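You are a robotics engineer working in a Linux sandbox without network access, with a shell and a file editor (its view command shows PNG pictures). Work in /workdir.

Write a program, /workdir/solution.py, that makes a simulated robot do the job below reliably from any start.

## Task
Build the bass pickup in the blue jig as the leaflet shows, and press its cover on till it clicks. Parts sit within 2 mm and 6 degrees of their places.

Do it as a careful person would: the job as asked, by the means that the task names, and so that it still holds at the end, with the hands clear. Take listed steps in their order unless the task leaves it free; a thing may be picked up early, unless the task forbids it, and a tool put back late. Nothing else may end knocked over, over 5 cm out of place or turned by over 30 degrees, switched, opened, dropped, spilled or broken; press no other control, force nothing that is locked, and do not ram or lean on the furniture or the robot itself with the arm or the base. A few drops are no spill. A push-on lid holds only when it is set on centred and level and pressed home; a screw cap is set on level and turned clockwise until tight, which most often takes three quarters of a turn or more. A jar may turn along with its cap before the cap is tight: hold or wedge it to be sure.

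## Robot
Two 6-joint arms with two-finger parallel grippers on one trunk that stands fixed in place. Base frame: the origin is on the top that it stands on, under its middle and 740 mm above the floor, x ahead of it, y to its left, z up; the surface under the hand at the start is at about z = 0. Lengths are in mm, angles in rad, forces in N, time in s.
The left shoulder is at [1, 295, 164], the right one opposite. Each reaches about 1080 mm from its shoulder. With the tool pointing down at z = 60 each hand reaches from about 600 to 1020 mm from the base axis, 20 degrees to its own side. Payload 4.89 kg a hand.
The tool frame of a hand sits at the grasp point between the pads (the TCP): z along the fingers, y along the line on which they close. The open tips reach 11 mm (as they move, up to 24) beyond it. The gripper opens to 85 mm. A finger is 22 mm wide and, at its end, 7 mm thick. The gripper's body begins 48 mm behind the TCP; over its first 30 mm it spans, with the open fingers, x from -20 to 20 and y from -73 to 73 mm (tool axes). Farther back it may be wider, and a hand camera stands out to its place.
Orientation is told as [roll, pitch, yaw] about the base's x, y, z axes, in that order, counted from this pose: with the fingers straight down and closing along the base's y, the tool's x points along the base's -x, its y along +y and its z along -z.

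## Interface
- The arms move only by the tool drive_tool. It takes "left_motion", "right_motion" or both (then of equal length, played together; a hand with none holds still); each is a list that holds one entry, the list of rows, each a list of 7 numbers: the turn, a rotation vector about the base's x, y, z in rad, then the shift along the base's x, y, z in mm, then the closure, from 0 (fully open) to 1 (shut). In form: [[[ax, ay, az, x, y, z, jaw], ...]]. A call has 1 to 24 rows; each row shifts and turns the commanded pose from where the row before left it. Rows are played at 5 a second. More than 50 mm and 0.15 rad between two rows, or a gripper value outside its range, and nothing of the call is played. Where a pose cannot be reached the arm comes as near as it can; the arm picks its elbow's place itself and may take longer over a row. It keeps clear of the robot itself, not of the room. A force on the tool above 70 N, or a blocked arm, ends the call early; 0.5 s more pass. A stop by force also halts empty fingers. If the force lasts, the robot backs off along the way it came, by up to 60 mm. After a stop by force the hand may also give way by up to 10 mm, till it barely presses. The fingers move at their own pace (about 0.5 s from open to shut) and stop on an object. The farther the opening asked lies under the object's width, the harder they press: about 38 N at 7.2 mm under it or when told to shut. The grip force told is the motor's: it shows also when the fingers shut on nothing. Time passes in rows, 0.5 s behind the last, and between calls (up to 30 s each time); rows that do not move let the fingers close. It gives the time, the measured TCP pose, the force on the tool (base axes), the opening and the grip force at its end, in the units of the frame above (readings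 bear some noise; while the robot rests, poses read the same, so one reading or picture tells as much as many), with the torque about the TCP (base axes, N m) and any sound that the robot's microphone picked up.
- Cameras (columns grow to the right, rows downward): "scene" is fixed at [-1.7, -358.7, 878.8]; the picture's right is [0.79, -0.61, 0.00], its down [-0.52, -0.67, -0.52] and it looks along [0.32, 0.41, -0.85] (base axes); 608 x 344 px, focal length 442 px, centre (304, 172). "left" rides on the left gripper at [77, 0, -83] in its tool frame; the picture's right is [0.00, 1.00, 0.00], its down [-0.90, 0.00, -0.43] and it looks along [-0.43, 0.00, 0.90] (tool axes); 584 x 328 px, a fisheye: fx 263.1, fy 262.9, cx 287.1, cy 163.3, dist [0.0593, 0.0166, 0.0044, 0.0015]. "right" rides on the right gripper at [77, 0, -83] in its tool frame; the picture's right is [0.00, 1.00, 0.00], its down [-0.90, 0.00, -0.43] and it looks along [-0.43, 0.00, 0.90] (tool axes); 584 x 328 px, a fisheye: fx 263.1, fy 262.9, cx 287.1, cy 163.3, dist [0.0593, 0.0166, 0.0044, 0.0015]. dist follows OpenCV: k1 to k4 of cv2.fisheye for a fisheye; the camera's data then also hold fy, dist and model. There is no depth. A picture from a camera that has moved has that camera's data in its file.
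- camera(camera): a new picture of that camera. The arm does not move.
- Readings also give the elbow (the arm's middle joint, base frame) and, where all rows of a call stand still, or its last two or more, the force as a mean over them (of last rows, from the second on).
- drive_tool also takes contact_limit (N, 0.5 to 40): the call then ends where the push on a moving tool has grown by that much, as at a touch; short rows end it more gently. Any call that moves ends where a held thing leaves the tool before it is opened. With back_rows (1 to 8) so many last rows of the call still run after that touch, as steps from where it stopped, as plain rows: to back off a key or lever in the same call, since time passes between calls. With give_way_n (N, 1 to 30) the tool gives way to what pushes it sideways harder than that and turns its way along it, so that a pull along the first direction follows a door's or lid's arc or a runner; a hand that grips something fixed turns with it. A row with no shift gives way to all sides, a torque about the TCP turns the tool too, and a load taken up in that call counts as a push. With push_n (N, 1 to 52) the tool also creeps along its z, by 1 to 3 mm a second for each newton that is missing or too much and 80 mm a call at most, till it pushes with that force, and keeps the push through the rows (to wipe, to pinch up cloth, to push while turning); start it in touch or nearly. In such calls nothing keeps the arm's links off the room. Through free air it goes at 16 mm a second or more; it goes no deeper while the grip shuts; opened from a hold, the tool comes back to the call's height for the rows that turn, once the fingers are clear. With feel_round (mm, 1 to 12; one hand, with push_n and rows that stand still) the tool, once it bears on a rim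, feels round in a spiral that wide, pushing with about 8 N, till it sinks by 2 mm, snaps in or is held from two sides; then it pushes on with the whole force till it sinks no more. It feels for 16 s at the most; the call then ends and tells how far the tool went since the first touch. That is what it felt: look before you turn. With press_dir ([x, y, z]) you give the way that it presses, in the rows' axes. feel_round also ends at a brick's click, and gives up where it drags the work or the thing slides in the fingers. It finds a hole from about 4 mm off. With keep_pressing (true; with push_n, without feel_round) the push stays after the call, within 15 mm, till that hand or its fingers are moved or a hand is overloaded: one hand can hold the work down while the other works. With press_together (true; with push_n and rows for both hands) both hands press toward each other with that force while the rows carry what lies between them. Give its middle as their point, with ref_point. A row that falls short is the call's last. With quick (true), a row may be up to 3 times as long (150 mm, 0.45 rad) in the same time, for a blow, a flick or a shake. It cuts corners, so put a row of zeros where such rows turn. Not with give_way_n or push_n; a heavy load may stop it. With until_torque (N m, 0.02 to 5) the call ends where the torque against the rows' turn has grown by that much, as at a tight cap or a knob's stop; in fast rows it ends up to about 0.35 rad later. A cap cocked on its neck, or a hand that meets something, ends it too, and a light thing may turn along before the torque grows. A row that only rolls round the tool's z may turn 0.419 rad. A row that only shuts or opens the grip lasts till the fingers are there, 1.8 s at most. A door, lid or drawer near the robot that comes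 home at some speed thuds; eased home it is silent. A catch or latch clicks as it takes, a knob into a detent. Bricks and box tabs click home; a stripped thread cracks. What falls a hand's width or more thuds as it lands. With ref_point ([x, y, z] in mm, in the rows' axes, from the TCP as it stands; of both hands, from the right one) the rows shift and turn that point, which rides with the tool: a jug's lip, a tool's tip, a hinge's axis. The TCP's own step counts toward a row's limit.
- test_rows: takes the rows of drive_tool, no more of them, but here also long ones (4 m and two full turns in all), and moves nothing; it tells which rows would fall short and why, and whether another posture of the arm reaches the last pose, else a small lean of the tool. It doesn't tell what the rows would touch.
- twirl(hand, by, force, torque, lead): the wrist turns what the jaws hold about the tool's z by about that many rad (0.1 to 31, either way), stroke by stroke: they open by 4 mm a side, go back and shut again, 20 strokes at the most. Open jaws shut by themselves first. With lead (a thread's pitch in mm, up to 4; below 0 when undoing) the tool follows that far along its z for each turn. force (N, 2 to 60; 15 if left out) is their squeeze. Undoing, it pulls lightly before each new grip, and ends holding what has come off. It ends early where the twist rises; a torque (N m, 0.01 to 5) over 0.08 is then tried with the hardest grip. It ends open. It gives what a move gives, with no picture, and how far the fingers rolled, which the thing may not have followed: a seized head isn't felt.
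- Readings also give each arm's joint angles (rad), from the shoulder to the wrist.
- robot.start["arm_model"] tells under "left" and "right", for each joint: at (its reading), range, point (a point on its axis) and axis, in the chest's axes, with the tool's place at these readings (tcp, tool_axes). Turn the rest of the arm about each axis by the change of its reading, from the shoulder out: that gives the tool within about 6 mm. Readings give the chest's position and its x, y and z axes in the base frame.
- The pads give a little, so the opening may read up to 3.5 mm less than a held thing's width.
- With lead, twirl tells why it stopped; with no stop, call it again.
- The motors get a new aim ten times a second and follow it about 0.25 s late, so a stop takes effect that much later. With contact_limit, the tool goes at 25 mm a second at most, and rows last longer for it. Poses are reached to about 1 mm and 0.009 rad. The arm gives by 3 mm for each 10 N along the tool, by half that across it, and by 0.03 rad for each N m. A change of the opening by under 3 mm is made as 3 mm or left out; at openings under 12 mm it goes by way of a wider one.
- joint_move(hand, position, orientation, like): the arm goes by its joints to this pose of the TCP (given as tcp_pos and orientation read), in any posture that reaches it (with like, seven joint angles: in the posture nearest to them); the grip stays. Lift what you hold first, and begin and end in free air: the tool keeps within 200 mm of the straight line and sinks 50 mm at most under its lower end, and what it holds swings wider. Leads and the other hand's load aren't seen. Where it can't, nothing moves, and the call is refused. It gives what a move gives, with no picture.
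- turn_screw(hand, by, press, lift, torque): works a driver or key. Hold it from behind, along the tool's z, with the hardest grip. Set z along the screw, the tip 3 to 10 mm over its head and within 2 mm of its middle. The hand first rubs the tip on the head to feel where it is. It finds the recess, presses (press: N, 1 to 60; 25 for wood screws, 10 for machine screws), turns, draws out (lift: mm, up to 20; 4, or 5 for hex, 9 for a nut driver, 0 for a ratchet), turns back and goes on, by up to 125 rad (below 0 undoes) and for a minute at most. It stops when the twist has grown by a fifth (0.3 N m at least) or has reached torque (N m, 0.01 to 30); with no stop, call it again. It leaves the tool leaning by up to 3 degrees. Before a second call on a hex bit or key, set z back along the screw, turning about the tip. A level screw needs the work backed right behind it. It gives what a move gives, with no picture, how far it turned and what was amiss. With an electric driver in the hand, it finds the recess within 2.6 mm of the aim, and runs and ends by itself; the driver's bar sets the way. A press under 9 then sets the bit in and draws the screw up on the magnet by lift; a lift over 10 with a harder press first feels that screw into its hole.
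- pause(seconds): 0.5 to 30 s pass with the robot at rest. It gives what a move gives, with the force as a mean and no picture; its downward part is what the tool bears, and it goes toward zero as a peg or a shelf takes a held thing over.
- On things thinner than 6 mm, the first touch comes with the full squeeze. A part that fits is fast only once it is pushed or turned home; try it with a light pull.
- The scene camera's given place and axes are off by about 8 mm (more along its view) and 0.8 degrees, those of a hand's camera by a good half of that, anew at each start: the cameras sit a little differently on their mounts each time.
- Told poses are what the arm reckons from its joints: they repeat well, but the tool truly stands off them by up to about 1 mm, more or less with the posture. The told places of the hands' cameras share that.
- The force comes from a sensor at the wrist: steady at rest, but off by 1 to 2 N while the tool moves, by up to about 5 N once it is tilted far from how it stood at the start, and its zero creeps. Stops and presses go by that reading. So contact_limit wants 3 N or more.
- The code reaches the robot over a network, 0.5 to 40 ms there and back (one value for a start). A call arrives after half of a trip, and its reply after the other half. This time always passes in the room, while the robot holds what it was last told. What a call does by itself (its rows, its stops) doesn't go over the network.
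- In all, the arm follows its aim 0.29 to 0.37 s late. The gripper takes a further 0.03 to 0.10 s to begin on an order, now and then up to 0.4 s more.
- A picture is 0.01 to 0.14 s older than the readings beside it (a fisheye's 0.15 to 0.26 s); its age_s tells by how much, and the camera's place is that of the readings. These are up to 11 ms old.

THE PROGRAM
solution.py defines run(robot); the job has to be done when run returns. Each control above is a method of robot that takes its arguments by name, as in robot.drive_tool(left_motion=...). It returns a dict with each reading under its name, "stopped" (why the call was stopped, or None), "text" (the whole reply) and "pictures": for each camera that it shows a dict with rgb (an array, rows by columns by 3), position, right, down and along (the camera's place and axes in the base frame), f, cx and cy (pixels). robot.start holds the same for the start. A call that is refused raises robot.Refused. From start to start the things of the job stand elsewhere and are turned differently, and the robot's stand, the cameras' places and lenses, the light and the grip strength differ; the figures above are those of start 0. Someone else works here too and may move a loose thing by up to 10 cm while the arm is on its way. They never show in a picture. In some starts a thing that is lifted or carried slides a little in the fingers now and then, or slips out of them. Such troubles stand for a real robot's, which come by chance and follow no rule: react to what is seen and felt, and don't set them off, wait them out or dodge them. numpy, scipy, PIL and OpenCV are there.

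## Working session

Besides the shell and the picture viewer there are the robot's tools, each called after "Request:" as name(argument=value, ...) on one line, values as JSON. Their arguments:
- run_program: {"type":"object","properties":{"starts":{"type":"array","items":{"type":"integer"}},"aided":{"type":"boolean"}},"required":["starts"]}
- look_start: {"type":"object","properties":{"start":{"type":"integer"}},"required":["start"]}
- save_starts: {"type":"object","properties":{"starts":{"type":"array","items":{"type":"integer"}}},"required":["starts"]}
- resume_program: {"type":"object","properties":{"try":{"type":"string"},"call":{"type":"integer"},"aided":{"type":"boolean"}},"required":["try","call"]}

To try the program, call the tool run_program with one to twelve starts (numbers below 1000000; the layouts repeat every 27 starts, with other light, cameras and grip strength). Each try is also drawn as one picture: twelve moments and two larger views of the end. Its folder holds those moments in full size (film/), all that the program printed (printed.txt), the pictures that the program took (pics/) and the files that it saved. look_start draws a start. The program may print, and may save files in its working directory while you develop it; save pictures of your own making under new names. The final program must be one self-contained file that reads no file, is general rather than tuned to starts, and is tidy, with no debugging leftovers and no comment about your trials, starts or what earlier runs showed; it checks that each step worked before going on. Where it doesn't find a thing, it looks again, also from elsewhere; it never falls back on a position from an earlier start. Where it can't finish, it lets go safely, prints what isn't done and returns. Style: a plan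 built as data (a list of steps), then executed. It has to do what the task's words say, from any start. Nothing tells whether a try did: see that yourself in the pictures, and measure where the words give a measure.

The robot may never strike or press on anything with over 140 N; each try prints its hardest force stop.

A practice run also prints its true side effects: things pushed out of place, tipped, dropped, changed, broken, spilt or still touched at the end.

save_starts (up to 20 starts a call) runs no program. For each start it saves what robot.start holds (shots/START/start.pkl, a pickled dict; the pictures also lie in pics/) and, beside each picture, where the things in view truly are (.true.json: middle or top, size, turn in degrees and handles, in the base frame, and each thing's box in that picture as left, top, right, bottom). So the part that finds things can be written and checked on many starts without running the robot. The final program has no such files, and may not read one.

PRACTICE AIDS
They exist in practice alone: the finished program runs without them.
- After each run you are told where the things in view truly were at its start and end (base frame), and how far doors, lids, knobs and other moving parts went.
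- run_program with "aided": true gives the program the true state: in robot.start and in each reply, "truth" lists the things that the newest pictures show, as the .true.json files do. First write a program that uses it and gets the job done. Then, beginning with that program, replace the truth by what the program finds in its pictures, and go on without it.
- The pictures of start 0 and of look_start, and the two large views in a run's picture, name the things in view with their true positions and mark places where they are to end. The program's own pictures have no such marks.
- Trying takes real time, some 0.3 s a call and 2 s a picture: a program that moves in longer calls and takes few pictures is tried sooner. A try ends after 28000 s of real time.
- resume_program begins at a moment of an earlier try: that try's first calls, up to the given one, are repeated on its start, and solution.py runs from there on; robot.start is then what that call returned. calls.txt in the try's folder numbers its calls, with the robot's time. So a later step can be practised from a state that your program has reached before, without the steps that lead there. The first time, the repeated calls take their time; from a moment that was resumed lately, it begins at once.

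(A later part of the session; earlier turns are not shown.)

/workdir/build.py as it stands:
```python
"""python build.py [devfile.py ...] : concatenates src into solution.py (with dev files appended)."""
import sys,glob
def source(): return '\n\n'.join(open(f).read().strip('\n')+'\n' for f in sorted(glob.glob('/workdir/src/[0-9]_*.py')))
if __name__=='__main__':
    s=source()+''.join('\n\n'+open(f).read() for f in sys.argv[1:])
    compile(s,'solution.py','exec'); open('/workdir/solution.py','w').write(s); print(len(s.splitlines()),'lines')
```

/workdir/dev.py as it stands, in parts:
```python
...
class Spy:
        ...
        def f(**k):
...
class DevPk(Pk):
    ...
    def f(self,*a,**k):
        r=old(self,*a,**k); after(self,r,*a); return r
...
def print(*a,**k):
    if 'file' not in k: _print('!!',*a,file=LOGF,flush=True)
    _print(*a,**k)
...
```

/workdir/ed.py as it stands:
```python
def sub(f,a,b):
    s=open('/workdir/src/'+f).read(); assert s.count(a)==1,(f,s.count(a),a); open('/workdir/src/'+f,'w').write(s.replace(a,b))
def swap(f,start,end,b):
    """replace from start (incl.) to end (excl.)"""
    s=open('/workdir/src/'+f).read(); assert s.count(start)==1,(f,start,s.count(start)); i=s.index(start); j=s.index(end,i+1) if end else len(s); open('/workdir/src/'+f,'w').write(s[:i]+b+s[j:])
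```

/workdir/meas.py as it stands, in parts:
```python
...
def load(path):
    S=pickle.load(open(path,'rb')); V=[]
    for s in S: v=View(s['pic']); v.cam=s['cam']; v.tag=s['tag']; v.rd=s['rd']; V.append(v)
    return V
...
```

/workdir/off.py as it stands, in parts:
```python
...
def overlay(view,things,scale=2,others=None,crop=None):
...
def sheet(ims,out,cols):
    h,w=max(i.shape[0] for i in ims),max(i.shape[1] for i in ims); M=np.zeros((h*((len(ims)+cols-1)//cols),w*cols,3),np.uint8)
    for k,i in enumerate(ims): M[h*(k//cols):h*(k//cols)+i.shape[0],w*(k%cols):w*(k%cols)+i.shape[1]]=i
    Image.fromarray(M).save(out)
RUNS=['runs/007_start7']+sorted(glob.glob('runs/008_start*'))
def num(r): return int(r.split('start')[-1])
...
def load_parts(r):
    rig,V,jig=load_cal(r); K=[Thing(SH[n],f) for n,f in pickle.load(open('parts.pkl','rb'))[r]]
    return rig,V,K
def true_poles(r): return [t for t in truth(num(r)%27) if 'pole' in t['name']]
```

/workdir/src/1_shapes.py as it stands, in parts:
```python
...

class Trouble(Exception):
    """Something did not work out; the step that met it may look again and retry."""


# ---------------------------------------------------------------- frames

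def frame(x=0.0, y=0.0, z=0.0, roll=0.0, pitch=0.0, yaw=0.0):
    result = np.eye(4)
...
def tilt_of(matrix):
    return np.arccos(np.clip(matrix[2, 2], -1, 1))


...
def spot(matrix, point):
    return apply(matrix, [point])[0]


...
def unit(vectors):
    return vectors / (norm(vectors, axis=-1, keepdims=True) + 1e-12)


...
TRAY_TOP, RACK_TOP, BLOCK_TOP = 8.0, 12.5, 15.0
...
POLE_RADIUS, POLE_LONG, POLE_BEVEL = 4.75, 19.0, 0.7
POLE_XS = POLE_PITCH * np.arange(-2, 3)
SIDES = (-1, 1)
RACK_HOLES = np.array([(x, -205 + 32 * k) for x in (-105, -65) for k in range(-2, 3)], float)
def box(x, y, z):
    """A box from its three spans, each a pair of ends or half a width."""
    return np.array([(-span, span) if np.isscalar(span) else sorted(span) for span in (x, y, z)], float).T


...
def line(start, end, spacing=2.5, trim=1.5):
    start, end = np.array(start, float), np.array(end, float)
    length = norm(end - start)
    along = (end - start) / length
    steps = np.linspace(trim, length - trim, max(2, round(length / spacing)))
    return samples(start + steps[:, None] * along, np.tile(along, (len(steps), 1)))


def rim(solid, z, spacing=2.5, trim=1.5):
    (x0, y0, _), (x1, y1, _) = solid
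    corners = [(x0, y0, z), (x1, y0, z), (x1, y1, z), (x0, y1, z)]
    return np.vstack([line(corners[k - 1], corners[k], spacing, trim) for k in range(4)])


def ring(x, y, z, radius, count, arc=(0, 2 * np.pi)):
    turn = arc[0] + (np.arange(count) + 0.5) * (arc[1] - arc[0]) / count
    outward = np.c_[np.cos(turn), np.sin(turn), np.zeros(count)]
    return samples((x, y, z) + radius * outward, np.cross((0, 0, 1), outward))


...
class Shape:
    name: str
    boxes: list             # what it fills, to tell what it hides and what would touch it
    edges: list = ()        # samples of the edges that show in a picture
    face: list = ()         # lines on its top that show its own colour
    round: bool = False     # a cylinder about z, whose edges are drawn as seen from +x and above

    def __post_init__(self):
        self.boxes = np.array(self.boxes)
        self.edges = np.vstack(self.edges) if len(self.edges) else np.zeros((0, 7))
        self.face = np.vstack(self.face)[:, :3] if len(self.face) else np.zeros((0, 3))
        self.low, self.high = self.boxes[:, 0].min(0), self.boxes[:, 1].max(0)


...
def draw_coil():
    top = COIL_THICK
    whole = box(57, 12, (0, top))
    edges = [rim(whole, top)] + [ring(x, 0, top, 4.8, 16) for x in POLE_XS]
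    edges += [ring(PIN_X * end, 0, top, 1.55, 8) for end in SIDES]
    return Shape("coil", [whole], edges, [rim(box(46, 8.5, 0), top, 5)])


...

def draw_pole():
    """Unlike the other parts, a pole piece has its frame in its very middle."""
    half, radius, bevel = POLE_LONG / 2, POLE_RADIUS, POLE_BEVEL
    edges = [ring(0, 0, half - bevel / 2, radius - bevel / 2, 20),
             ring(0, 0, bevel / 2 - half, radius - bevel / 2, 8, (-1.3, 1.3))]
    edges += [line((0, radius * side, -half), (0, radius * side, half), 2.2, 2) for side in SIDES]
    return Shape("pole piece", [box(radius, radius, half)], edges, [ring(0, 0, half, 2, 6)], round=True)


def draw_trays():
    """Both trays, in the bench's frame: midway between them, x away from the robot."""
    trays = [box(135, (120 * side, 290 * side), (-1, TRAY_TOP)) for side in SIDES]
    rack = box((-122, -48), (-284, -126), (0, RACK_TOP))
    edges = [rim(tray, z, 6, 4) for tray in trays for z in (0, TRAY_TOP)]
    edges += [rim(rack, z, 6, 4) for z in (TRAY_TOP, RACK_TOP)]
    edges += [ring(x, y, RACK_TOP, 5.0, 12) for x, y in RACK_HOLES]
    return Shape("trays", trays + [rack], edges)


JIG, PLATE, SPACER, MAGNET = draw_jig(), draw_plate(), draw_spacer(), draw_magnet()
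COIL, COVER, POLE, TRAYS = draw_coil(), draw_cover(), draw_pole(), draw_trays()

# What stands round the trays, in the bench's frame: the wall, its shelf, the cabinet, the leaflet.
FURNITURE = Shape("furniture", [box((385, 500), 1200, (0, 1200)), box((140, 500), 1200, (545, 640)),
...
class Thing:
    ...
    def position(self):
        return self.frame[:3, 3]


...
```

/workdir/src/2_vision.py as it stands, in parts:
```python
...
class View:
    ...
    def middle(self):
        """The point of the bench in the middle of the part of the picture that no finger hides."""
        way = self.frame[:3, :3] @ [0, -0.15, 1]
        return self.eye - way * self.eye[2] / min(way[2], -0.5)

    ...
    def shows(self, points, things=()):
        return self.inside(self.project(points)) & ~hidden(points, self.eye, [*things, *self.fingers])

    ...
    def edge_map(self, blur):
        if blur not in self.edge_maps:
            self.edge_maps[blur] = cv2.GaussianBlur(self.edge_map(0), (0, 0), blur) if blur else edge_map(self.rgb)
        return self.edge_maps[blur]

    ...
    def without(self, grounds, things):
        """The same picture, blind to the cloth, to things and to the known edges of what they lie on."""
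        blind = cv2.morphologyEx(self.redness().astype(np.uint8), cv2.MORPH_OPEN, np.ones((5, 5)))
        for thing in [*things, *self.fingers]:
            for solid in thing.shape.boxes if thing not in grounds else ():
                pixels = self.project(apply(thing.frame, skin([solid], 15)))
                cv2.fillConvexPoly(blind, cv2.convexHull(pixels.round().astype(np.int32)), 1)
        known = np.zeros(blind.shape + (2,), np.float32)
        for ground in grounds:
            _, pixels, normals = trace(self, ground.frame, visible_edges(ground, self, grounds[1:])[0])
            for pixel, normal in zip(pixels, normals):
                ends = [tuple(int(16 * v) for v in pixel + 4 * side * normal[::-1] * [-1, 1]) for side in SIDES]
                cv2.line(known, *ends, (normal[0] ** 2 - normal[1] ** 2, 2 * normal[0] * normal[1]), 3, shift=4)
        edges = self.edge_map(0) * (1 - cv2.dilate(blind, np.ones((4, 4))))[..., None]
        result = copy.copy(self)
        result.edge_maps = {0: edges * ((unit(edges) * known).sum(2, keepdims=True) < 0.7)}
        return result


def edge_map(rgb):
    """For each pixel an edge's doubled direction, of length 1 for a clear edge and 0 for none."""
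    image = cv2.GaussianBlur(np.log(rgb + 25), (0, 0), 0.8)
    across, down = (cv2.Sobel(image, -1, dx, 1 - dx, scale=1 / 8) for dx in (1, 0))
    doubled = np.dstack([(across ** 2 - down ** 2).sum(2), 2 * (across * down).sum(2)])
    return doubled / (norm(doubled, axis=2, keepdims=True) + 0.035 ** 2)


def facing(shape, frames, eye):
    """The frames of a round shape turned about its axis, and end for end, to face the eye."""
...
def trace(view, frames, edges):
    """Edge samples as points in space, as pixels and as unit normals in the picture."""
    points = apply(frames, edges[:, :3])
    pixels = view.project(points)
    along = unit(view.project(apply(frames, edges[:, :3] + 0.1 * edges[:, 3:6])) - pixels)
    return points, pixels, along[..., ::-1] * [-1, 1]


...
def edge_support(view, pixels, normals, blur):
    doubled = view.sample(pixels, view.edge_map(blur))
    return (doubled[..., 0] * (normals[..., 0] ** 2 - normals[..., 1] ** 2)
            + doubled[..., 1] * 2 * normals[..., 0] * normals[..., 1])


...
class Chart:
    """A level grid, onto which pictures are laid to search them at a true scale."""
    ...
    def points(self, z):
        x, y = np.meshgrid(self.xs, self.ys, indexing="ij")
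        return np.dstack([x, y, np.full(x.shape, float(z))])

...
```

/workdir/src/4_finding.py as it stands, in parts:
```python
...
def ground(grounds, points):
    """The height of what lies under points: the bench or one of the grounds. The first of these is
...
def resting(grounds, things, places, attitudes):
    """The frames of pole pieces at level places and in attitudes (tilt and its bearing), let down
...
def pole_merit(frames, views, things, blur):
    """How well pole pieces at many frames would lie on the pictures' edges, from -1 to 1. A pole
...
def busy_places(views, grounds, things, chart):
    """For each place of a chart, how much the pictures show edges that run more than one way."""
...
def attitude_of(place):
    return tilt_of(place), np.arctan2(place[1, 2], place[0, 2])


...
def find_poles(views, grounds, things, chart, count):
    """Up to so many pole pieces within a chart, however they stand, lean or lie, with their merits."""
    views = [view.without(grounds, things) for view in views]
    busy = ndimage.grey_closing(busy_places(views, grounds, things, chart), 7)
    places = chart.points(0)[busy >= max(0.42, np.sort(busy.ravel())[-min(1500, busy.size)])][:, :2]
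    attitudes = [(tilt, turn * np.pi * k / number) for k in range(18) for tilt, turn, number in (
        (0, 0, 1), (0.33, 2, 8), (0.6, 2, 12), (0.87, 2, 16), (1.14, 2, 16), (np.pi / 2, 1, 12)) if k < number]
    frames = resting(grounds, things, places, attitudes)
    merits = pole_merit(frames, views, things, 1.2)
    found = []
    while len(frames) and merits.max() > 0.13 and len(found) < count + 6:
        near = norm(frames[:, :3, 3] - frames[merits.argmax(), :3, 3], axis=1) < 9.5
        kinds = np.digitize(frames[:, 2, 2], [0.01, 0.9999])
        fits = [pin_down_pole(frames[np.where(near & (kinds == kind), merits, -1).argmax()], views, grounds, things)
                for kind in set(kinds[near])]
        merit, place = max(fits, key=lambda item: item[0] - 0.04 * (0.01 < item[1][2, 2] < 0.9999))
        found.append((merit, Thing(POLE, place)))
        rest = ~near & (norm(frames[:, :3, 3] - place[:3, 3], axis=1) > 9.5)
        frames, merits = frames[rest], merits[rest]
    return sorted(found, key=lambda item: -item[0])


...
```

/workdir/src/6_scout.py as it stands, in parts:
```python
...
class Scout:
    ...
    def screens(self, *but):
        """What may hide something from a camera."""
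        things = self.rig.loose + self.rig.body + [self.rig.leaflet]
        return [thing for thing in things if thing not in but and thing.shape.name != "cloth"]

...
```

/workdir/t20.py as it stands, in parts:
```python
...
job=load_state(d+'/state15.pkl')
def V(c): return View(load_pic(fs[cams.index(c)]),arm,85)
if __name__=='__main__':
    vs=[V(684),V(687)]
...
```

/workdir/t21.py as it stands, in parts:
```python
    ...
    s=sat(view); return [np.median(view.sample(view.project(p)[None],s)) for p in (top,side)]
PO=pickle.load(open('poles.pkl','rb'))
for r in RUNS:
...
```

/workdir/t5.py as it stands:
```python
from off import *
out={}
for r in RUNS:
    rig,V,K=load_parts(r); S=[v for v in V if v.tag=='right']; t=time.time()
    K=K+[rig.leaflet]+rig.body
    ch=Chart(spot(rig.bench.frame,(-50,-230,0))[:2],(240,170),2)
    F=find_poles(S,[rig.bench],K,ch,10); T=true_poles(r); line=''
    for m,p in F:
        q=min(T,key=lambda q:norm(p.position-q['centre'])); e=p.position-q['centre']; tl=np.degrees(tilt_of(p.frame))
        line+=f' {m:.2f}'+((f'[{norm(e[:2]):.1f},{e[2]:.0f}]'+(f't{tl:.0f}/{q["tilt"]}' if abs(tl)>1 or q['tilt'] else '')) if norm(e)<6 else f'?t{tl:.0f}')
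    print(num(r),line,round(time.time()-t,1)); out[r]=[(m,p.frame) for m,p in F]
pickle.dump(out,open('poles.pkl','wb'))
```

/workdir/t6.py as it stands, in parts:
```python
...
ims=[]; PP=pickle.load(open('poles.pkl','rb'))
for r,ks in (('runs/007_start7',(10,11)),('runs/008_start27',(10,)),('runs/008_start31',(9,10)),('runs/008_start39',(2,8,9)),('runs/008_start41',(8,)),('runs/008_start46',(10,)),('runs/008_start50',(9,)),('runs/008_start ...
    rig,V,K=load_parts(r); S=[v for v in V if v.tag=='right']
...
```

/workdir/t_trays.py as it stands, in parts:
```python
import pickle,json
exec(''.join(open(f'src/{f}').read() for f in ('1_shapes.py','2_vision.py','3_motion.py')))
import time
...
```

View /workdir/v/a.png

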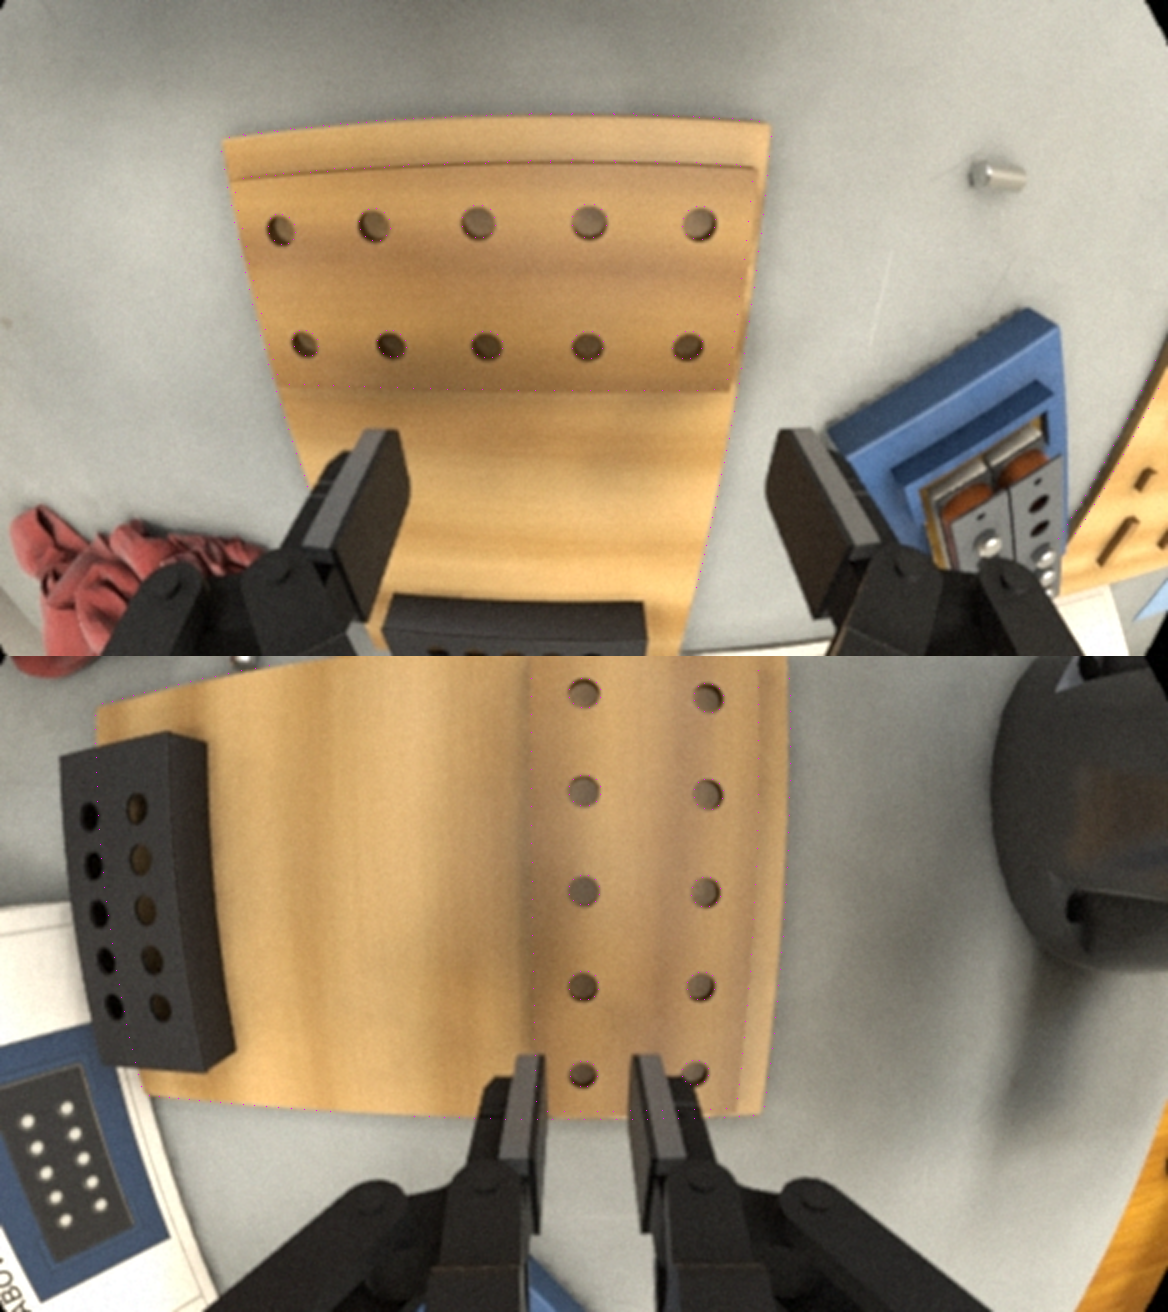

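```bash
cd /workdir && cat > t23.py <<'E'
from t20 import *
def whole(v,place,c):
    _,px,n=trace(v,place,ring(*c,4.9,16))
    s=np.max([edge_support(v,(px+k*n)[None],n[None],0)[0] for k in (-1,0,1)],0)
    return np.sort(s)[:8].mean(), np.min(s+np.roll(s,1)+np.roll(s,2)+np.roll(s,3))/4
B=job.rig.bench; E=[]
for c in cams:
    if c>690:
        v=V(c)
        for x,y in RACK_HOLES:
            p=spot(B.frame,(x,y,12.5))
            if v.shows(p[None]).all() and norm(p-v.eye)<340: E.append((*whole(v,B.frame,(x,y,12.5)),norm(p-v.eye)))
E=np.array(E); print('empty',len(E)); print(np.percentile(E,[1,5,10,25,50,90],axis=0).T)
O=[];E2=[]
for r in RUNS:
    rig,Vs,K=load_parts(r); S=[v for v in Vs if v.tag=='right']; T=true_poles(r); PO=pickle.load(open('poles.pkl','rb'))[r][:10]
    for x,y in RACK_HOLES:
        p=spot(rig.bench.frame,(x,y,12.5)); full=min(norm(f[:2,3]-p[:2]) for m,f in PO)
        for v in S:
            if v.shows(p[None]).all() and norm(p-v.eye)<340:
                (O if full<4 else E2 if full>25 else []).append((*whole(v,rig.bench.frame,(x,y,12.5)),np.degrees(np.arccos(unit(v.eye-p)[2]))))
O=np.array(O);E2=np.array(E2)
for lo,hi in((0,8),(8,15),(15,25),(25,90)):
    k=(O[:,2]>=lo)&(O[:,2]<hi); print('full',lo,hi,k.sum()); print(np.percentile(O[k,:2],[10,50,75,90,99],axis=0).T)
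print('empty2',len(E2)); print(np.percentile(E2,[1,5,10,25,50,90],axis=0).T)
E
python t23.py 2>&1 | grep -v Warn
```

```text
empty 524
[[ -0.12   0.73   0.77   0.83   0.87   0.93]
 [ -0.33   0.69   0.73   0.79   0.85   0.93]
 [149.46 153.17 157.27 176.92 186.91 222.46]]
full 0 8 2
[[0.87 0.88 0.88 0.89 0.89]
 [0.87 0.87 0.87 0.87 0.87]]
full 8 15 6
[[ 0.15  0.38  0.49  0.5   0.5 ]
 [-0.01  0.29  0.34  0.41  0.48]]
full 15 25 17
[[-0.11  0.13  0.34  0.91  0.94]
 [-0.32 -0.01  0.22  0.89  0.93]]
full 25 90 24
[[-0.13  0.37  0.54  0.77  0.84]
 [-0.35  0.08  0.35  0.72  0.79]]
empty2 630
[[ 0.36  0.78  0.83  0.87  0.91  0.94]
 [ 0.18  0.69  0.78  0.85  0.89  0.94]
 [ 3.39  8.48 12.7  18.96 26.78 38.63]]
```

```bash
cd /workdir && cat > t24.py <<'E'
from t20 import *
for r in RUNS[:4]:
    rig,Vs,K=load_parts(r); PO=pickle.load(open('poles.pkl','rb'))[r][:10]
    print(r,[spot(inv(rig.bench.frame),f[:3,3]).round().astype(int).tolist() for m,f in PO])
rig,Vs,K=load_parts(RUNS[1]); S=[v for v in Vs if v.tag=='right']
sheet([overlay(v,[rig.bench],2) for v in S[5:7]],'v/a.png',1)
E
python t24.py 2>&1 | grep -v Warn
```

```text
runs/007_start7 [[-129, -324, 10], [-97, -111, 10], [-131, -270, 17], [-43, -192, 17], [62, -303, 5], [-174, -230, 5], [-142, -245, 9], [-51, -112, 10], [-48, -303, 10], [-84, -335, 10]]
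runs/008_start27 [[-151, -339, 10], [-117, -322, 10], [-65, -269, 18], [-251, -339, 10], [-128, -255, 17], [29, -114, 10], [-48, -109, 10], [-57, -353, 10], [-76, -108, 10], [-23, -116, 11]]
runs/008_start28 [[-74, -304, 10], [-144, -228, 10], [-147, -171, 10], [-169, -349, 10], [-136, -298, 10], [11, -128, 17], [-43, -218, 17], [-3, -284, 17], [-31, -308, 5], [82, -107, 10]]
runs/008_start31 [[-191, -347, 10], [-130, -344, 10], [-163, -282, 10], [-59, -303, 5], [-72, -106, 10], [-69, -347, 10], [-11, -289, 17], [-34, -334, 10], [-103, -104, 5], [23, -305, 10]]
```

View /workdir/v/a.png

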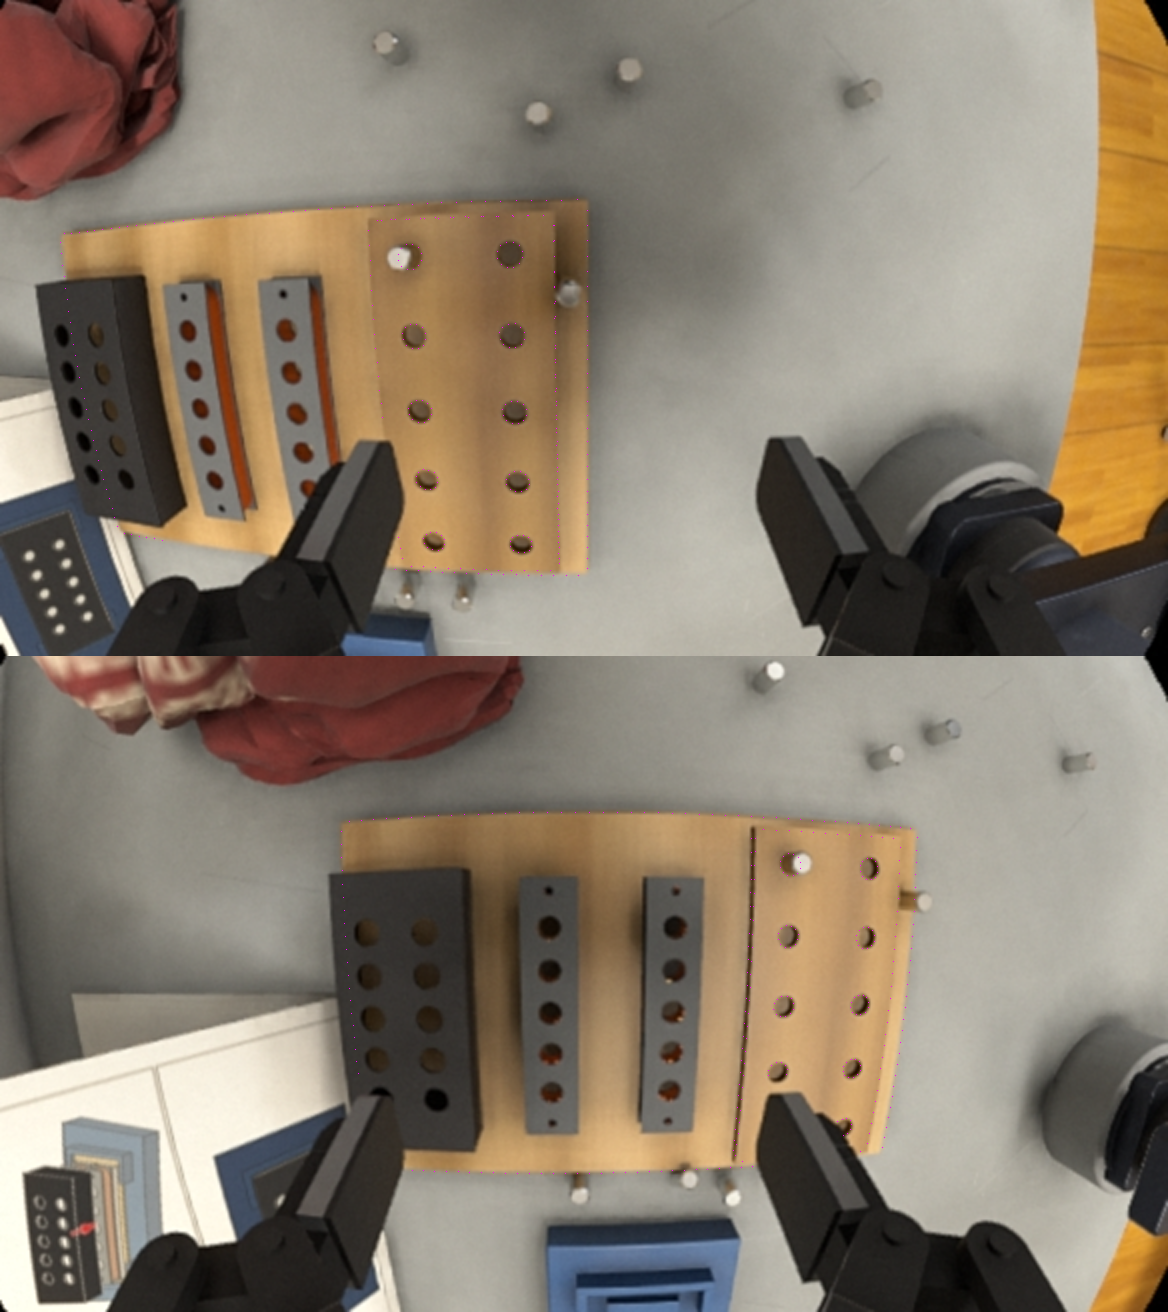

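```bash
cd /workdir && rm -rf src_old3 && cp -r src src_old3 && cat > e1.py <<'E'
from ed import *
sub('1_shapes.py','''class Trouble(Exception):
    """Something did not work out; the step that met it may look again and retry."""
''','''class Trouble(Exception):
    """Something did not work out; the step that met it may look again and retry."""


class Stuck(Exception):
    """The job cannot go on."""
''')
sub('1_shapes.py','''    round: bool = False ''','''    holes: list = ()        # the mouths of its holes for pole pieces
    round: bool = False ''')
sub('1_shapes.py','''[rim(box(46, 8.5, 0), top, 5)])''','''[rim(box(46, 8.5, 0), top, 5)], [(x, 0, top) for x in POLE_XS])''')
sub('1_shapes.py','''trays + [rack], edges)''','''trays + [rack], edges, holes=[(x, y, RACK_TOP) for x, y in RACK_HOLES])''')
sub('1_shapes.py','''def draw_pole():
    """Unlike the other parts, a pole piece has its frame in its very middle."""
    half, radius, bevel = POLE_LONG / 2, POLE_RADIUS, POLE_BEVEL
    edges = [ring(0, 0, half - bevel / 2, radius - bevel / 2, 20),
             ring(0, 0, bevel / 2 - half, radius - bevel / 2, 8, (-1.3, 1.3))]
''','''def draw_pole(outline_only=False):
    """Unlike the other parts, a pole piece has its frame in its very middle."""
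    half, radius, bevel = POLE_LONG / 2, POLE_RADIUS, POLE_BEVEL
    top = (8, (np.pi - 1.1, np.pi + 1.1)) if outline_only else (20,)
    edges = [ring(0, 0, half - bevel / 2, radius - bevel / 2, *top),
             ring(0, 0, bevel / 2 - half, radius - bevel / 2, 8, (-1.3, 1.3))]
''')
sub('1_shapes.py','''draw_pole(), draw_trays()
''','''draw_pole(), draw_trays()
POLE_OUTLINE = draw_pole(outline_only=True)
''')
sub('2_vision.py','''        """The same picture, blind to the cloth, to things and to the known edges of what they lie on."""''',
'''        """The same picture, blind to the cloth, to things and to the known edges and empty holes of
        what they lie on."""''')
sub('2_vision.py','''        for ground in grounds:
            _, pixels, normals = trace(self, ground.frame, visible''','''        for ground in grounds:
            for hole in ground.shape.holes:
                _, pixels, normals = trace(self, ground.frame, ring(*hole, POLE_RADIUS + 0.15, 16))
                clear = edge_support(self, pixels + np.array([-1, 0, 1])[:, None, None] * normals, normals, 0).max(0)
                if ndimage.uniform_filter1d(clear, 4, mode="wrap").min() > 0.5:
                    cv2.fillConvexPoly(blind, cv2.convexHull(pixels.round().astype(np.int32)), 1)
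            _, pixels, normals = trace(self, ground.frame, visible''')
sub('2_vision.py','''cv2.dilate(blind, np.ones((4, 4)))''','''cv2.dilate(blind, np.ones((5, 5)))''')
sub('4_finding.py','''things, chart), 7)
    places = chart.points(0)[busy >= max(0.42,''','''things, chart), int(18 / chart.cell))
    places = chart.points(0)[busy >= max(0.35,''')
E
python e1.py && cat > t22.py <<'E'
from t20 import *
others=[t for t in job.screens() if t.shape is not POLE]; B=job.rig.bench
for cs in ((684,687),(691,694,698),(726,729),(741,744,748),(751,754),(761,764,768),(771,774),(732,757,777),(799,818),(827,830,834)):
    vs=[V(c) for c in cs]; t=time.time()
    F=find_poles(vs,[B],others,Chart((270,-320),(70,150),2),1)
    print(cs,round(time.time()-t,1),[(round(float(m),2),p.position[:2].round().astype(int).tolist(),round(np.degrees(tilt_of(p.frame)))) for m,p in F])
E
python t22.py 2>&1 | grep -v Warn; python t5.py
```

```text
(684, 687) 0.5 [(0.41, [238, -195], 90)]
(691, 694, 698) 0.6 [(0.35, [240, -195], 90)]
(726, 729) 0.5 [(0.35, [241, -197], 90)]
(741, 744, 748) 0.6 [(0.35, [240, -196], 90)]
(751, 754) 0.5 [(0.3, [240, -198], 90), (0.15, [241, -220], 0)]
(761, 764, 768) 0.6 [(0.34, [240, -197], 90), (0.19, [245, -216], 0)]
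(771, 774) 0.5 [(0.21, [240, -198], 90), (0.16, [242, -223], 0)]
(732, 757, 777) 2.7 [(0.31, [240, -196], 90), (0.2, [324, -272], 90), (0.2, [335, -341], 0), (0.19, [239, -214], 0), (0.19, [336, -274], 0), (0.17, [323, -286], 0), (0.16, [337, -352], 0)]
(799, 818) 1.1 [(0.28, [241, -222], 0), (0.2, [341, -449], 0), (0.19, [329, -430], 0), (0.19, [239, -197], 90), (0.18, [330, -368], 0)]
(827, 830, 834) 0.5 [(0.21, [242, -199], 90)]
7  0.48?t0 0.44[0.7,-0] 0.42[0.6,-1] 0.41[0.7,-1] 0.38[0.9,-0]t90/90 0.35?t90 0.35[0.2,-0]t59/56 0.34[1.0,-0] 0.30[1.3,-0] 0.29[0.3,-0] 0.23?t90 0.23?t73 0.16?t56 8.2
27  0.50[0.4,-0] 0.45?t0 0.43[0.8,-0] 0.36[0.8,-1] 0.36[0.7,-0] 0.36[1.2,-0] 0.35[0.8,-0] 0.34?t0 0.32[0.6,-0] 0.31[0.4,1]t30/31 7.5
28  0.50?t0 0.48[0.8,-0] 0.45[0.6,-0] 0.43[0.8,-0] 0.38?t0 0.37[1.0,-1] 0.35[1.1,-1] 0.32[1.4,-0]t90/90 0.32[0.3,-1] 0.21[0.1,-0] 0.16?t0 0.15?t90 0.15?t90 8.6
31  0.51[0.1,-0] 0.49?t0 0.48[0.2,-0] 0.40?t90 0.32[0.1,-0] 0.31[0.3,-0] 0.30[0.3,-1] 0.29[0.9,-0] 0.29[0.4,-0]t90/90 0.23[1.3,-0] 7.6
39  0.48?t0 0.44[0.9,-0] 0.43[0.5,-0] 0.39?t0 0.37[0.4,-0] 0.30[0.9,-0] 0.30[0.6,-0] 0.29[1.0,1]t42/47 0.28[2.4,-0]t90/90 0.21[0.2,-1] 8.0
41  0.52[0.4,-1] 0.50[0.1,-0] 0.48[0.3,-0] 0.42[1.1,-0] 0.39?t0 0.37[0.3,-0] 0.36[1.8,-0]t90/90 0.32[0.4,0]t14/16 0.24[0.6,-0] 7.9
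44  0.50[0.3,-0] 0.50?t0 0.45[0.4,-0] 0.42[0.6,-0] 0.39[0.3,-0] 0.39[0.4,-1] 0.38[0.7,-0] 0.33?t0 0.32[0.1,-0]t90/90 0.31[0.6,-0] 0.17?t0 8.2
46  0.50[0.6,-0] 0.45[0.5,-1] 0.44[1.4,-0] 0.38[0.8,-0] 0.36[1.0,0]t17/20 0.35?t90 0.34?t0 0.33[0.6,-1] 0.29[0.4,-0] 0.25[1.3,-0] 7.8
47  0.54?t0 0.48[0.6,-0] 0.47[1.1,-0] 0.44[0.5,-0] 0.40?t0 0.38[0.6,-0] 0.33[0.1,-1] 0.31[0.8,-0] 0.28[0.6,-0] 0.25[1.3,-0] 8.0
50  0.48[0.4,-0] 0.45?t0 0.45[0.8,-0] 0.44[0.3,-1] 0.42[0.4,-0] 0.30[0.4,-0]t61/54 0.30[1.0,-0] 0.29?t0 0.25[0.7,-0] 0.19[0.3,-0] 0.18?t90 8.2
52  0.48[1.0,-0] 0.46[0.9,-0] 0.42?t0 0.42?t0 0.40[1.1,-1] 0.35[0.8,-0] 0.34[2.4,-0]t90/90 0.33[0.6,-1] 0.31[0.9,-1] 0.30[1.2,-0] 0.17?t0 9.0
```

```bash
cd /workdir && cat > t25.py <<'E'
from off import *
r='runs/008_start41'
rig,V,K=load_parts(r); S=[v for v in V if v.tag=='right']; K=K+[rig.leaflet]+rig.body
f=[f for m,f in pickle.load(open('poles_keep.pkl','rb'))[r][:10] if 0.35<tilt_of(f)<0.6][0]
print(spot(inv(rig.bench.frame),f[:3,3]),np.degrees(attitude_of(f)),[ (t['centre'],t['tilt']) for t in true_poles(r) if t['tilt']],f[:3,3])
W=[v.without([rig.bench],K) for v in S]
print(pole_merit(f[None],W,K,0.8),[pole_merit(f[None],[w],K,0.8)[0].round(2) for w in W])
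ch=Chart(spot(rig.bench.frame,(-50,-230,0))[:2],(240,170),2)
b=ndimage.grey_closing(busy_places(W,[rig.bench],K,ch),9); print(np.sort(b.ravel())[-1500],(b>.35).sum(),(b>.42).sum(), b[np.abs(ch.xs-f[0,3]).argmin(),np.abs(ch.ys-f[1,3]).argmin()])
vs=[k for k,v in enumerate(S) if v.shows(f[None,:3,3],K)[0] and norm(v.eye-f[:3,3])<340]
def em(v):
    w=copy.copy(v); w.rgb=np.dstack([norm(v.edge_map(0),axis=2)*255]*3); return w
sheet([overlay(S[k],[Thing(POLE,f)],5,crop=(f[:3,3],24)) for k in vs]+[overlay(em(W[k]),[],5,crop=(f[:3,3],24)) for k in vs],'v/a.png',len(vs))
E
python t25.py
```

```text
[ -67.51 -269.57   18.64] [  25.1  -168.54] [([213.0, -96.0, 18.0], 16), ([374.0, -171.0, 5.0], 90)] [ 252.63 -128.42   18.62]
[0.] [np.float64(0.0), np.float64(0.0), np.float64(0.0), np.float64(0.0), np.float64(0.0), np.float64(0.01), np.float64(-0.0), np.float64(-0.01), np.float64(0.0)]
0.3580903208776337 1626 925 0.1388178743079186
```

View /workdir/v/a.png

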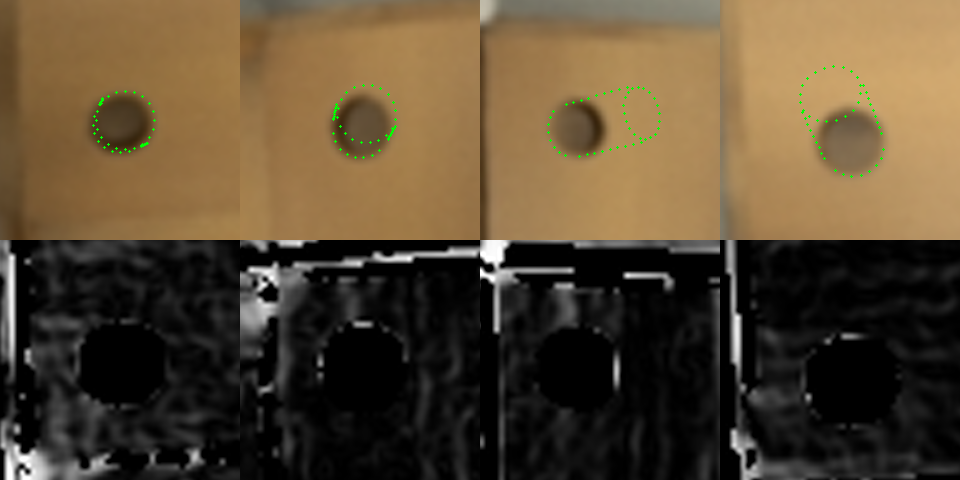

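```bash
cd /workdir && cat > t26.py <<'E'
from off import *
r='runs/008_start41'
rig,V,K=load_parts(r); S=[v for v in V if v.tag=='right']; K=K+[rig.leaflet]+rig.body
PO=[Thing(POLE,f) for m,f in pickle.load(open('poles.pkl','rb'))[r]]
print([spot(inv(rig.bench.frame),p.position).round() for p in PO])
sheet([overlay(v,PO,1) for v in S[:9]],'v/a.png',3)
E
python t26.py
```

```text
[array([  -1., -257.,   17.]), array([-165., -202.,   10.]), array([-154., -265.,   10.]), array([ -66., -205.,   18.]), array([ -43., -288.,   17.]), array([-150., -123.,   10.]), array([  55., -315.,    5.]), array([-106., -236.,   18.]), array([ -19., -304.,   10.])]
```

View /workdir/v/a.png

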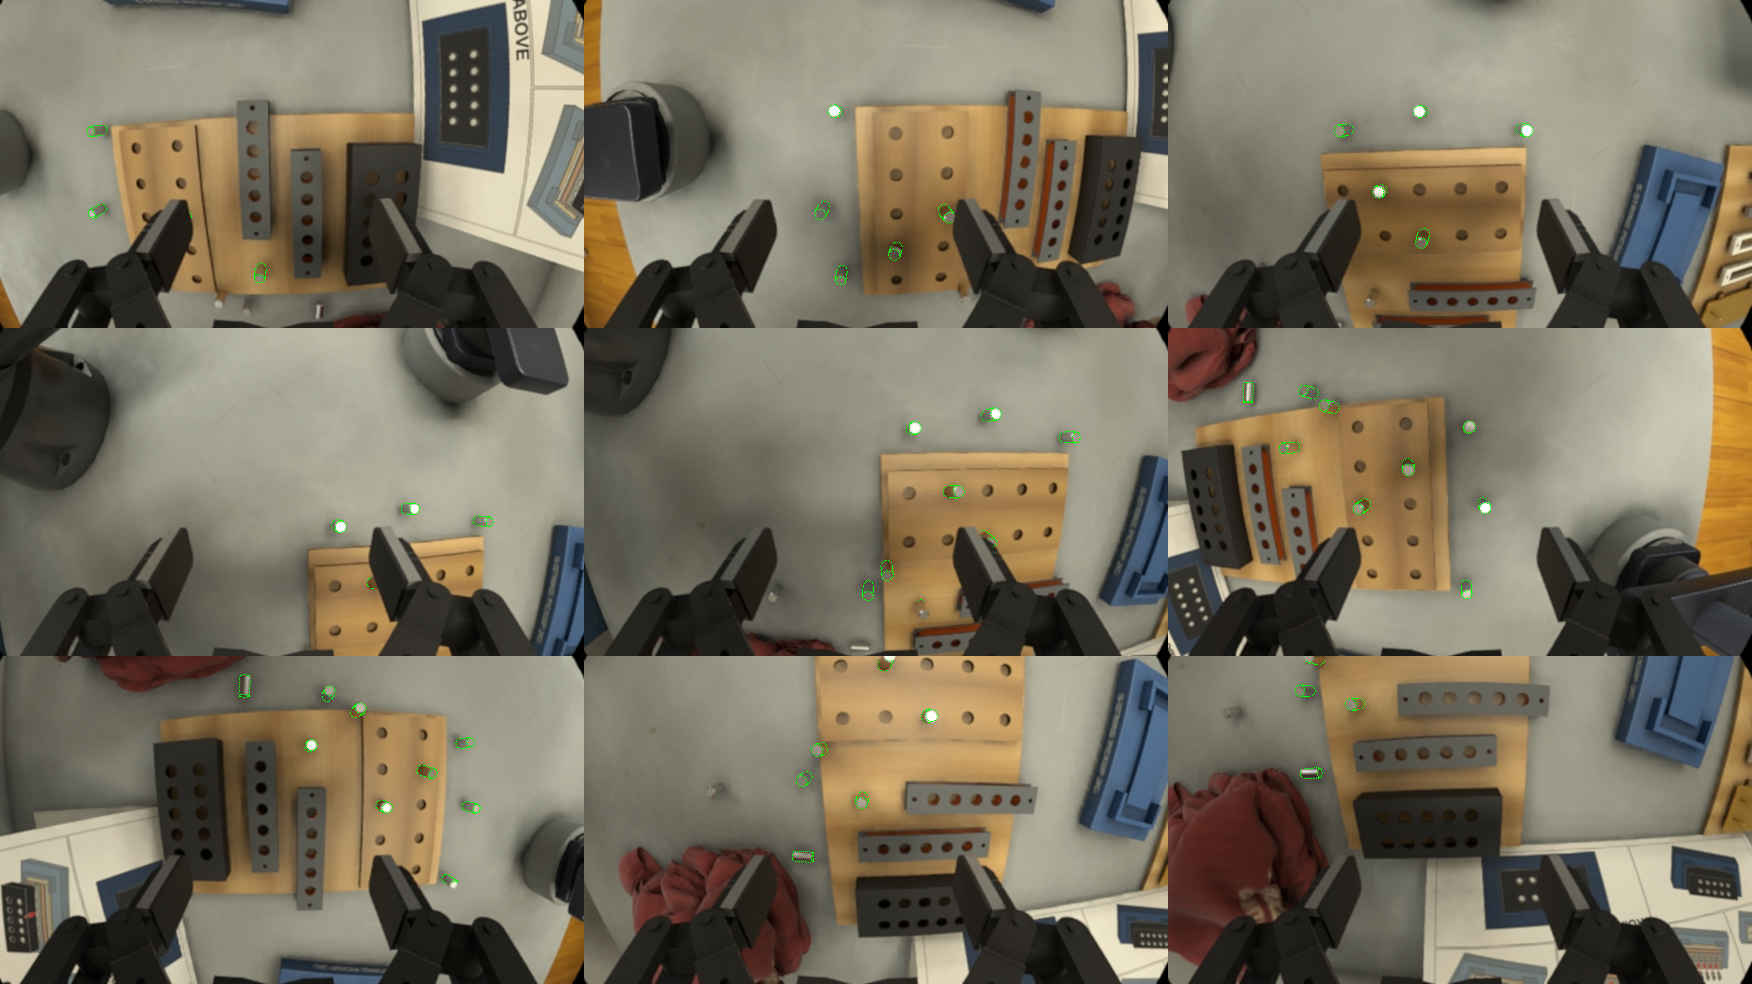

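```bash
cd /workdir && cat > t27.py <<'E'
from off import *
r='runs/008_start41'
rig,V,K=load_parts(r); S=[v for v in V if v.tag=='right']; K=K+[rig.leaflet]+rig.body
W=[v.without([rig.bench],K) for v in S]
ch=Chart(spot(rig.bench.frame,(-15,-380,0))[:2],(40,40),1)
fr=resting([rig.bench],K,ch.points(0).reshape(-1,3)[:,:2],[(0,0)]); m=pole_merit(fr,W,K,1.0); f=fr[m.argmax()]
print(m.max(),spot(inv(rig.bench.frame),f[:3,3]),[pole_merit(f[None],[w],K,0.8)[0].round(2) for w in W])
ch=Chart(spot(rig.bench.frame,(-50,-230,0))[:2],(240,170),2)
b=ndimage.grey_closing(busy_places(W,[rig.bench],K,ch),9); print(np.sort(b.ravel())[-1500],[(b>x).sum() for x in (.2,.25,.3,.35)], b[np.abs(ch.xs-f[0,3]).argmin(),np.abs(ch.ys-f[1,3]).argmin()])
vs=[k for k,v in enumerate(S) if v.shows(f[None,:3,3],K)[0] and norm(v.eye-f[:3,3])<340]
def em(v):
    w=copy.copy(v); w.rgb=np.dstack([norm(v.edge_map(0),axis=2)*255]*3); return w
sheet([overlay(S[k],[Thing(POLE,f)],5,crop=(f[:3,3],24)) for k in vs]+[overlay(em(W[k]),[],5,crop=(f[:3,3],24)) for k in vs]+[cv2.resize(np.dstack([(b*300).clip(0,255).astype(np.uint8)]*3),(170,240))],'v/a.png',len(vs))
# busy at all true poles
for r in RUNS:
    rig,V,K=load_parts(r); S=[v for v in V if v.tag=='right']; K=K+[rig.leaflet]+rig.body; W=[v.without([rig.bench],K) for v in S]
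    ch=Chart(spot(rig.bench.frame,(-50,-230,0))[:2],(240,170),2); b=ndimage.grey_closing(busy_places(W,[rig.bench],K,ch),9)
    print(num(r),np.sort([b[np.abs(ch.xs-f[0,3]).argmin(),np.abs(ch.ys-f[1,3]).argmin()] for m,f in pickle.load(open('poles.pkl','rb'))[r][:10]])[:4],[int((b>x).sum()) for x in (.2,.25,.3,.35)],np.median(b).round(2))
E
python t27.py
```

```text
0.09366222195817653 [ -15.23 -389.      9.52] [np.float64(0.0), np.float64(0.0), np.float64(0.0), np.float64(0.0), np.float64(0.02), np.float64(0.0), np.float64(0.0), np.float64(0.09), np.float64(0.11)]
0.3580903208776337 [np.int64(6151), np.int64(3917), np.int64(2485), np.int64(1626)] 0.4409172801832125
7 [0.48 0.53 0.56 0.6 ] [21739, 8046, 4055, 2126] 0.21
27 [0.49 0.6  0.62 0.65] [7024, 4183, 2193, 1369] 0.12
28 [0.54 0.56 0.61 0.62] [14745, 5815, 3282, 1792] 0.18
31 [0.47 0.49 0.59 0.63] [15467, 6036, 3173, 1802] 0.18
39 [0.51 0.56 0.58 0.62] [10693, 5059, 2984, 1765] 0.16
41 [0.5  0.55 0.61 0.63] [6151, 3917, 2485, 1626] 0.11
44 [0.52 0.65 0.66 0.67] [7599, 4614, 2700, 1904] 0.14
46 [0.54 0.59 0.63 0.65] [10308, 5418, 2722, 1672] 0.15
47 [0.55 0.65 0.66 0.66] [6664, 4235, 2476, 1598] 0.11
50 [0.55 0.56 0.64 0.64] [6821, 4139, 2581, 1627] 0.12
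52 [0.48 0.49 0.57 0.58] [9506, 4685, 2972, 1988] 0.15
```

View /workdir/v/a.png

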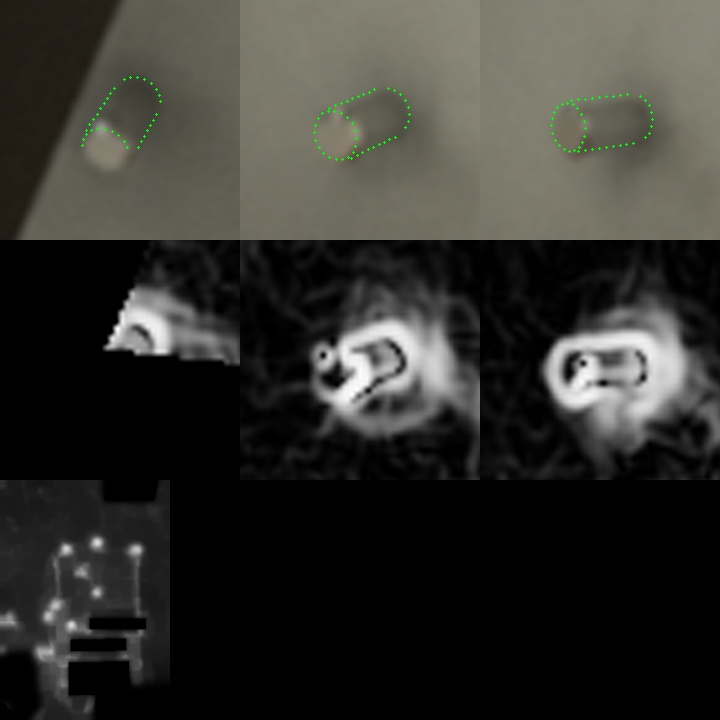

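```bash
cd /workdir && cat > t28.py <<'E'
from t20 import *
half=9.5
KE=[ring(0,0,half-.35,4.4,10,(-np.pi/2,np.pi/2)),ring(0,0,half-.35,4.4,10,(np.pi/2,3*np.pi/2)),ring(0,0,.35-half,4.4,8,(-1.3,1.3)),
    np.vstack([line((0,4.75*s,-half),(0,4.75*s,half),2.2,2) for s in SIDES]),np.vstack([line((x,y,-half),(x,y,half),6,3) for x,y,*_ in ring(0,0,0,4.75,8,(-1.2,1.2))])]
def feats(f,views,K,blur=0.8):
    out=[]
    for v in views:
        away=norm(f[:3,3]-v.eye)
        if away<340 and v.shows(f[None,:3,3],K)[0]:
            g=facing(POLE,f[None],v.eye)
            out.append([edge_support(v,*trace(v,g,e)[1:],blur).mean() for e in KE]+[away,np.degrees(np.arccos(abs(unit(v.eye-f[:3,3])@f[:3,2])))])
    return np.array(out)
if __name__=='__main__':
  U=[];Ly=[];Fa=[]
  for r in RUNS:
    rig,Vs,K=load_parts(r); S=[v for v in Vs if v.tag=='right']; K=K+[rig.leaflet]+rig.body; W=[v.without([rig.bench],K) for v in S]
    PO=pickle.load(open('poles.pkl','rb'))[r]
    for k,(m,f) in enumerate(PO):
        a=feats(f,W,K)
        (Fa if k>=10 else U if tilt_of(f)<.05 else Ly).append(a)
        if k>=10: print('false',num(r),round(m,2),round(np.degrees(tilt_of(f))),spot(inv(rig.bench.frame),f[:3,3]).round(),a.mean(0))
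  U=np.vstack(U);Ly=np.vstack(Ly)
  print('top near, top far, foot, sides, streaks')
  for lo,hi in((0,15),(15,30),(30,40),(40,90)):
    k=(U[:,6]>=lo)&(U[:,6]<hi); print(lo,hi,k.sum(),'10%',np.percentile(U[k,:5],10,axis=0),'50%',np.percentile(U[k,:5],50,axis=0))
  print('lying',len(Ly),np.percentile(Ly[:,:5],10,axis=0),np.percentile(Ly[:,:5],50,axis=0))
E
python t28.py 2>&1 | grep -v Warn
```

```text
false 7 0.23 90 [-168. -226.    5.] [ -0.14   0.07   0.13   0.66   0.45 223.63  71.99]
false 7 0.23 73 [  56. -301.    7.] [  0.05   0.03   0.01   0.55   0.55 248.1   50.5 ]
false 7 0.16 56 [-140. -254.    9.] [  0.02   0.14   0.25   0.22   0.29 215.4   56.1 ]
false 28 0.16 0 [  13. -138.   17.] [  0.25   0.22  -0.08   0.09  -0.05 234.94  25.53]
false 28 0.15 90 [ -52. -300.    5.] [ -0.06   0.04   0.33   0.29   0.17 230.65  74.37]
false 28 0.15 90 [ -63. -305.    5.] [  0.17   0.23   0.31   0.04   0.1  230.32  82.79]
false 44 0.17 0 [-160. -253.   10.] [  0.2    0.19   0.13   0.18  -0.02 231.32  23.4 ]
false 50 0.18 90 [   4. -304.    5.] [  0.22   0.22   0.4    0.12   0.04 236.8   77.22]
false 52 0.17 0 [-140. -308.   10.] [  0.13   0.2    0.28   0.24   0.03 226.83  18.58]
top near, top far, foot, sides, streaks
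0 15 115 10% [ 0.48  0.41  0.03  0.24 -0.26] 50% [ 0.79  0.76  0.39  0.49 -0.13]
15 30 188 10% [ 0.19  0.15  0.02  0.12 -0.19] 50% [ 0.54  0.55  0.41  0.28 -0.01]
30 40 114 10% [ 0.01  0.04 -0.14  0.13 -0.11] 50% [0.29 0.42 0.34 0.36 0.06]
40 90 96 10% [-0.08  0.    0.    0.21 -0.01] 50% [0.17 0.24 0.24 0.52 0.13]
lying 86 [-0.11 -0.    0.04  0.24 -0.11] [0.16 0.28 0.28 0.48 0.52]
```

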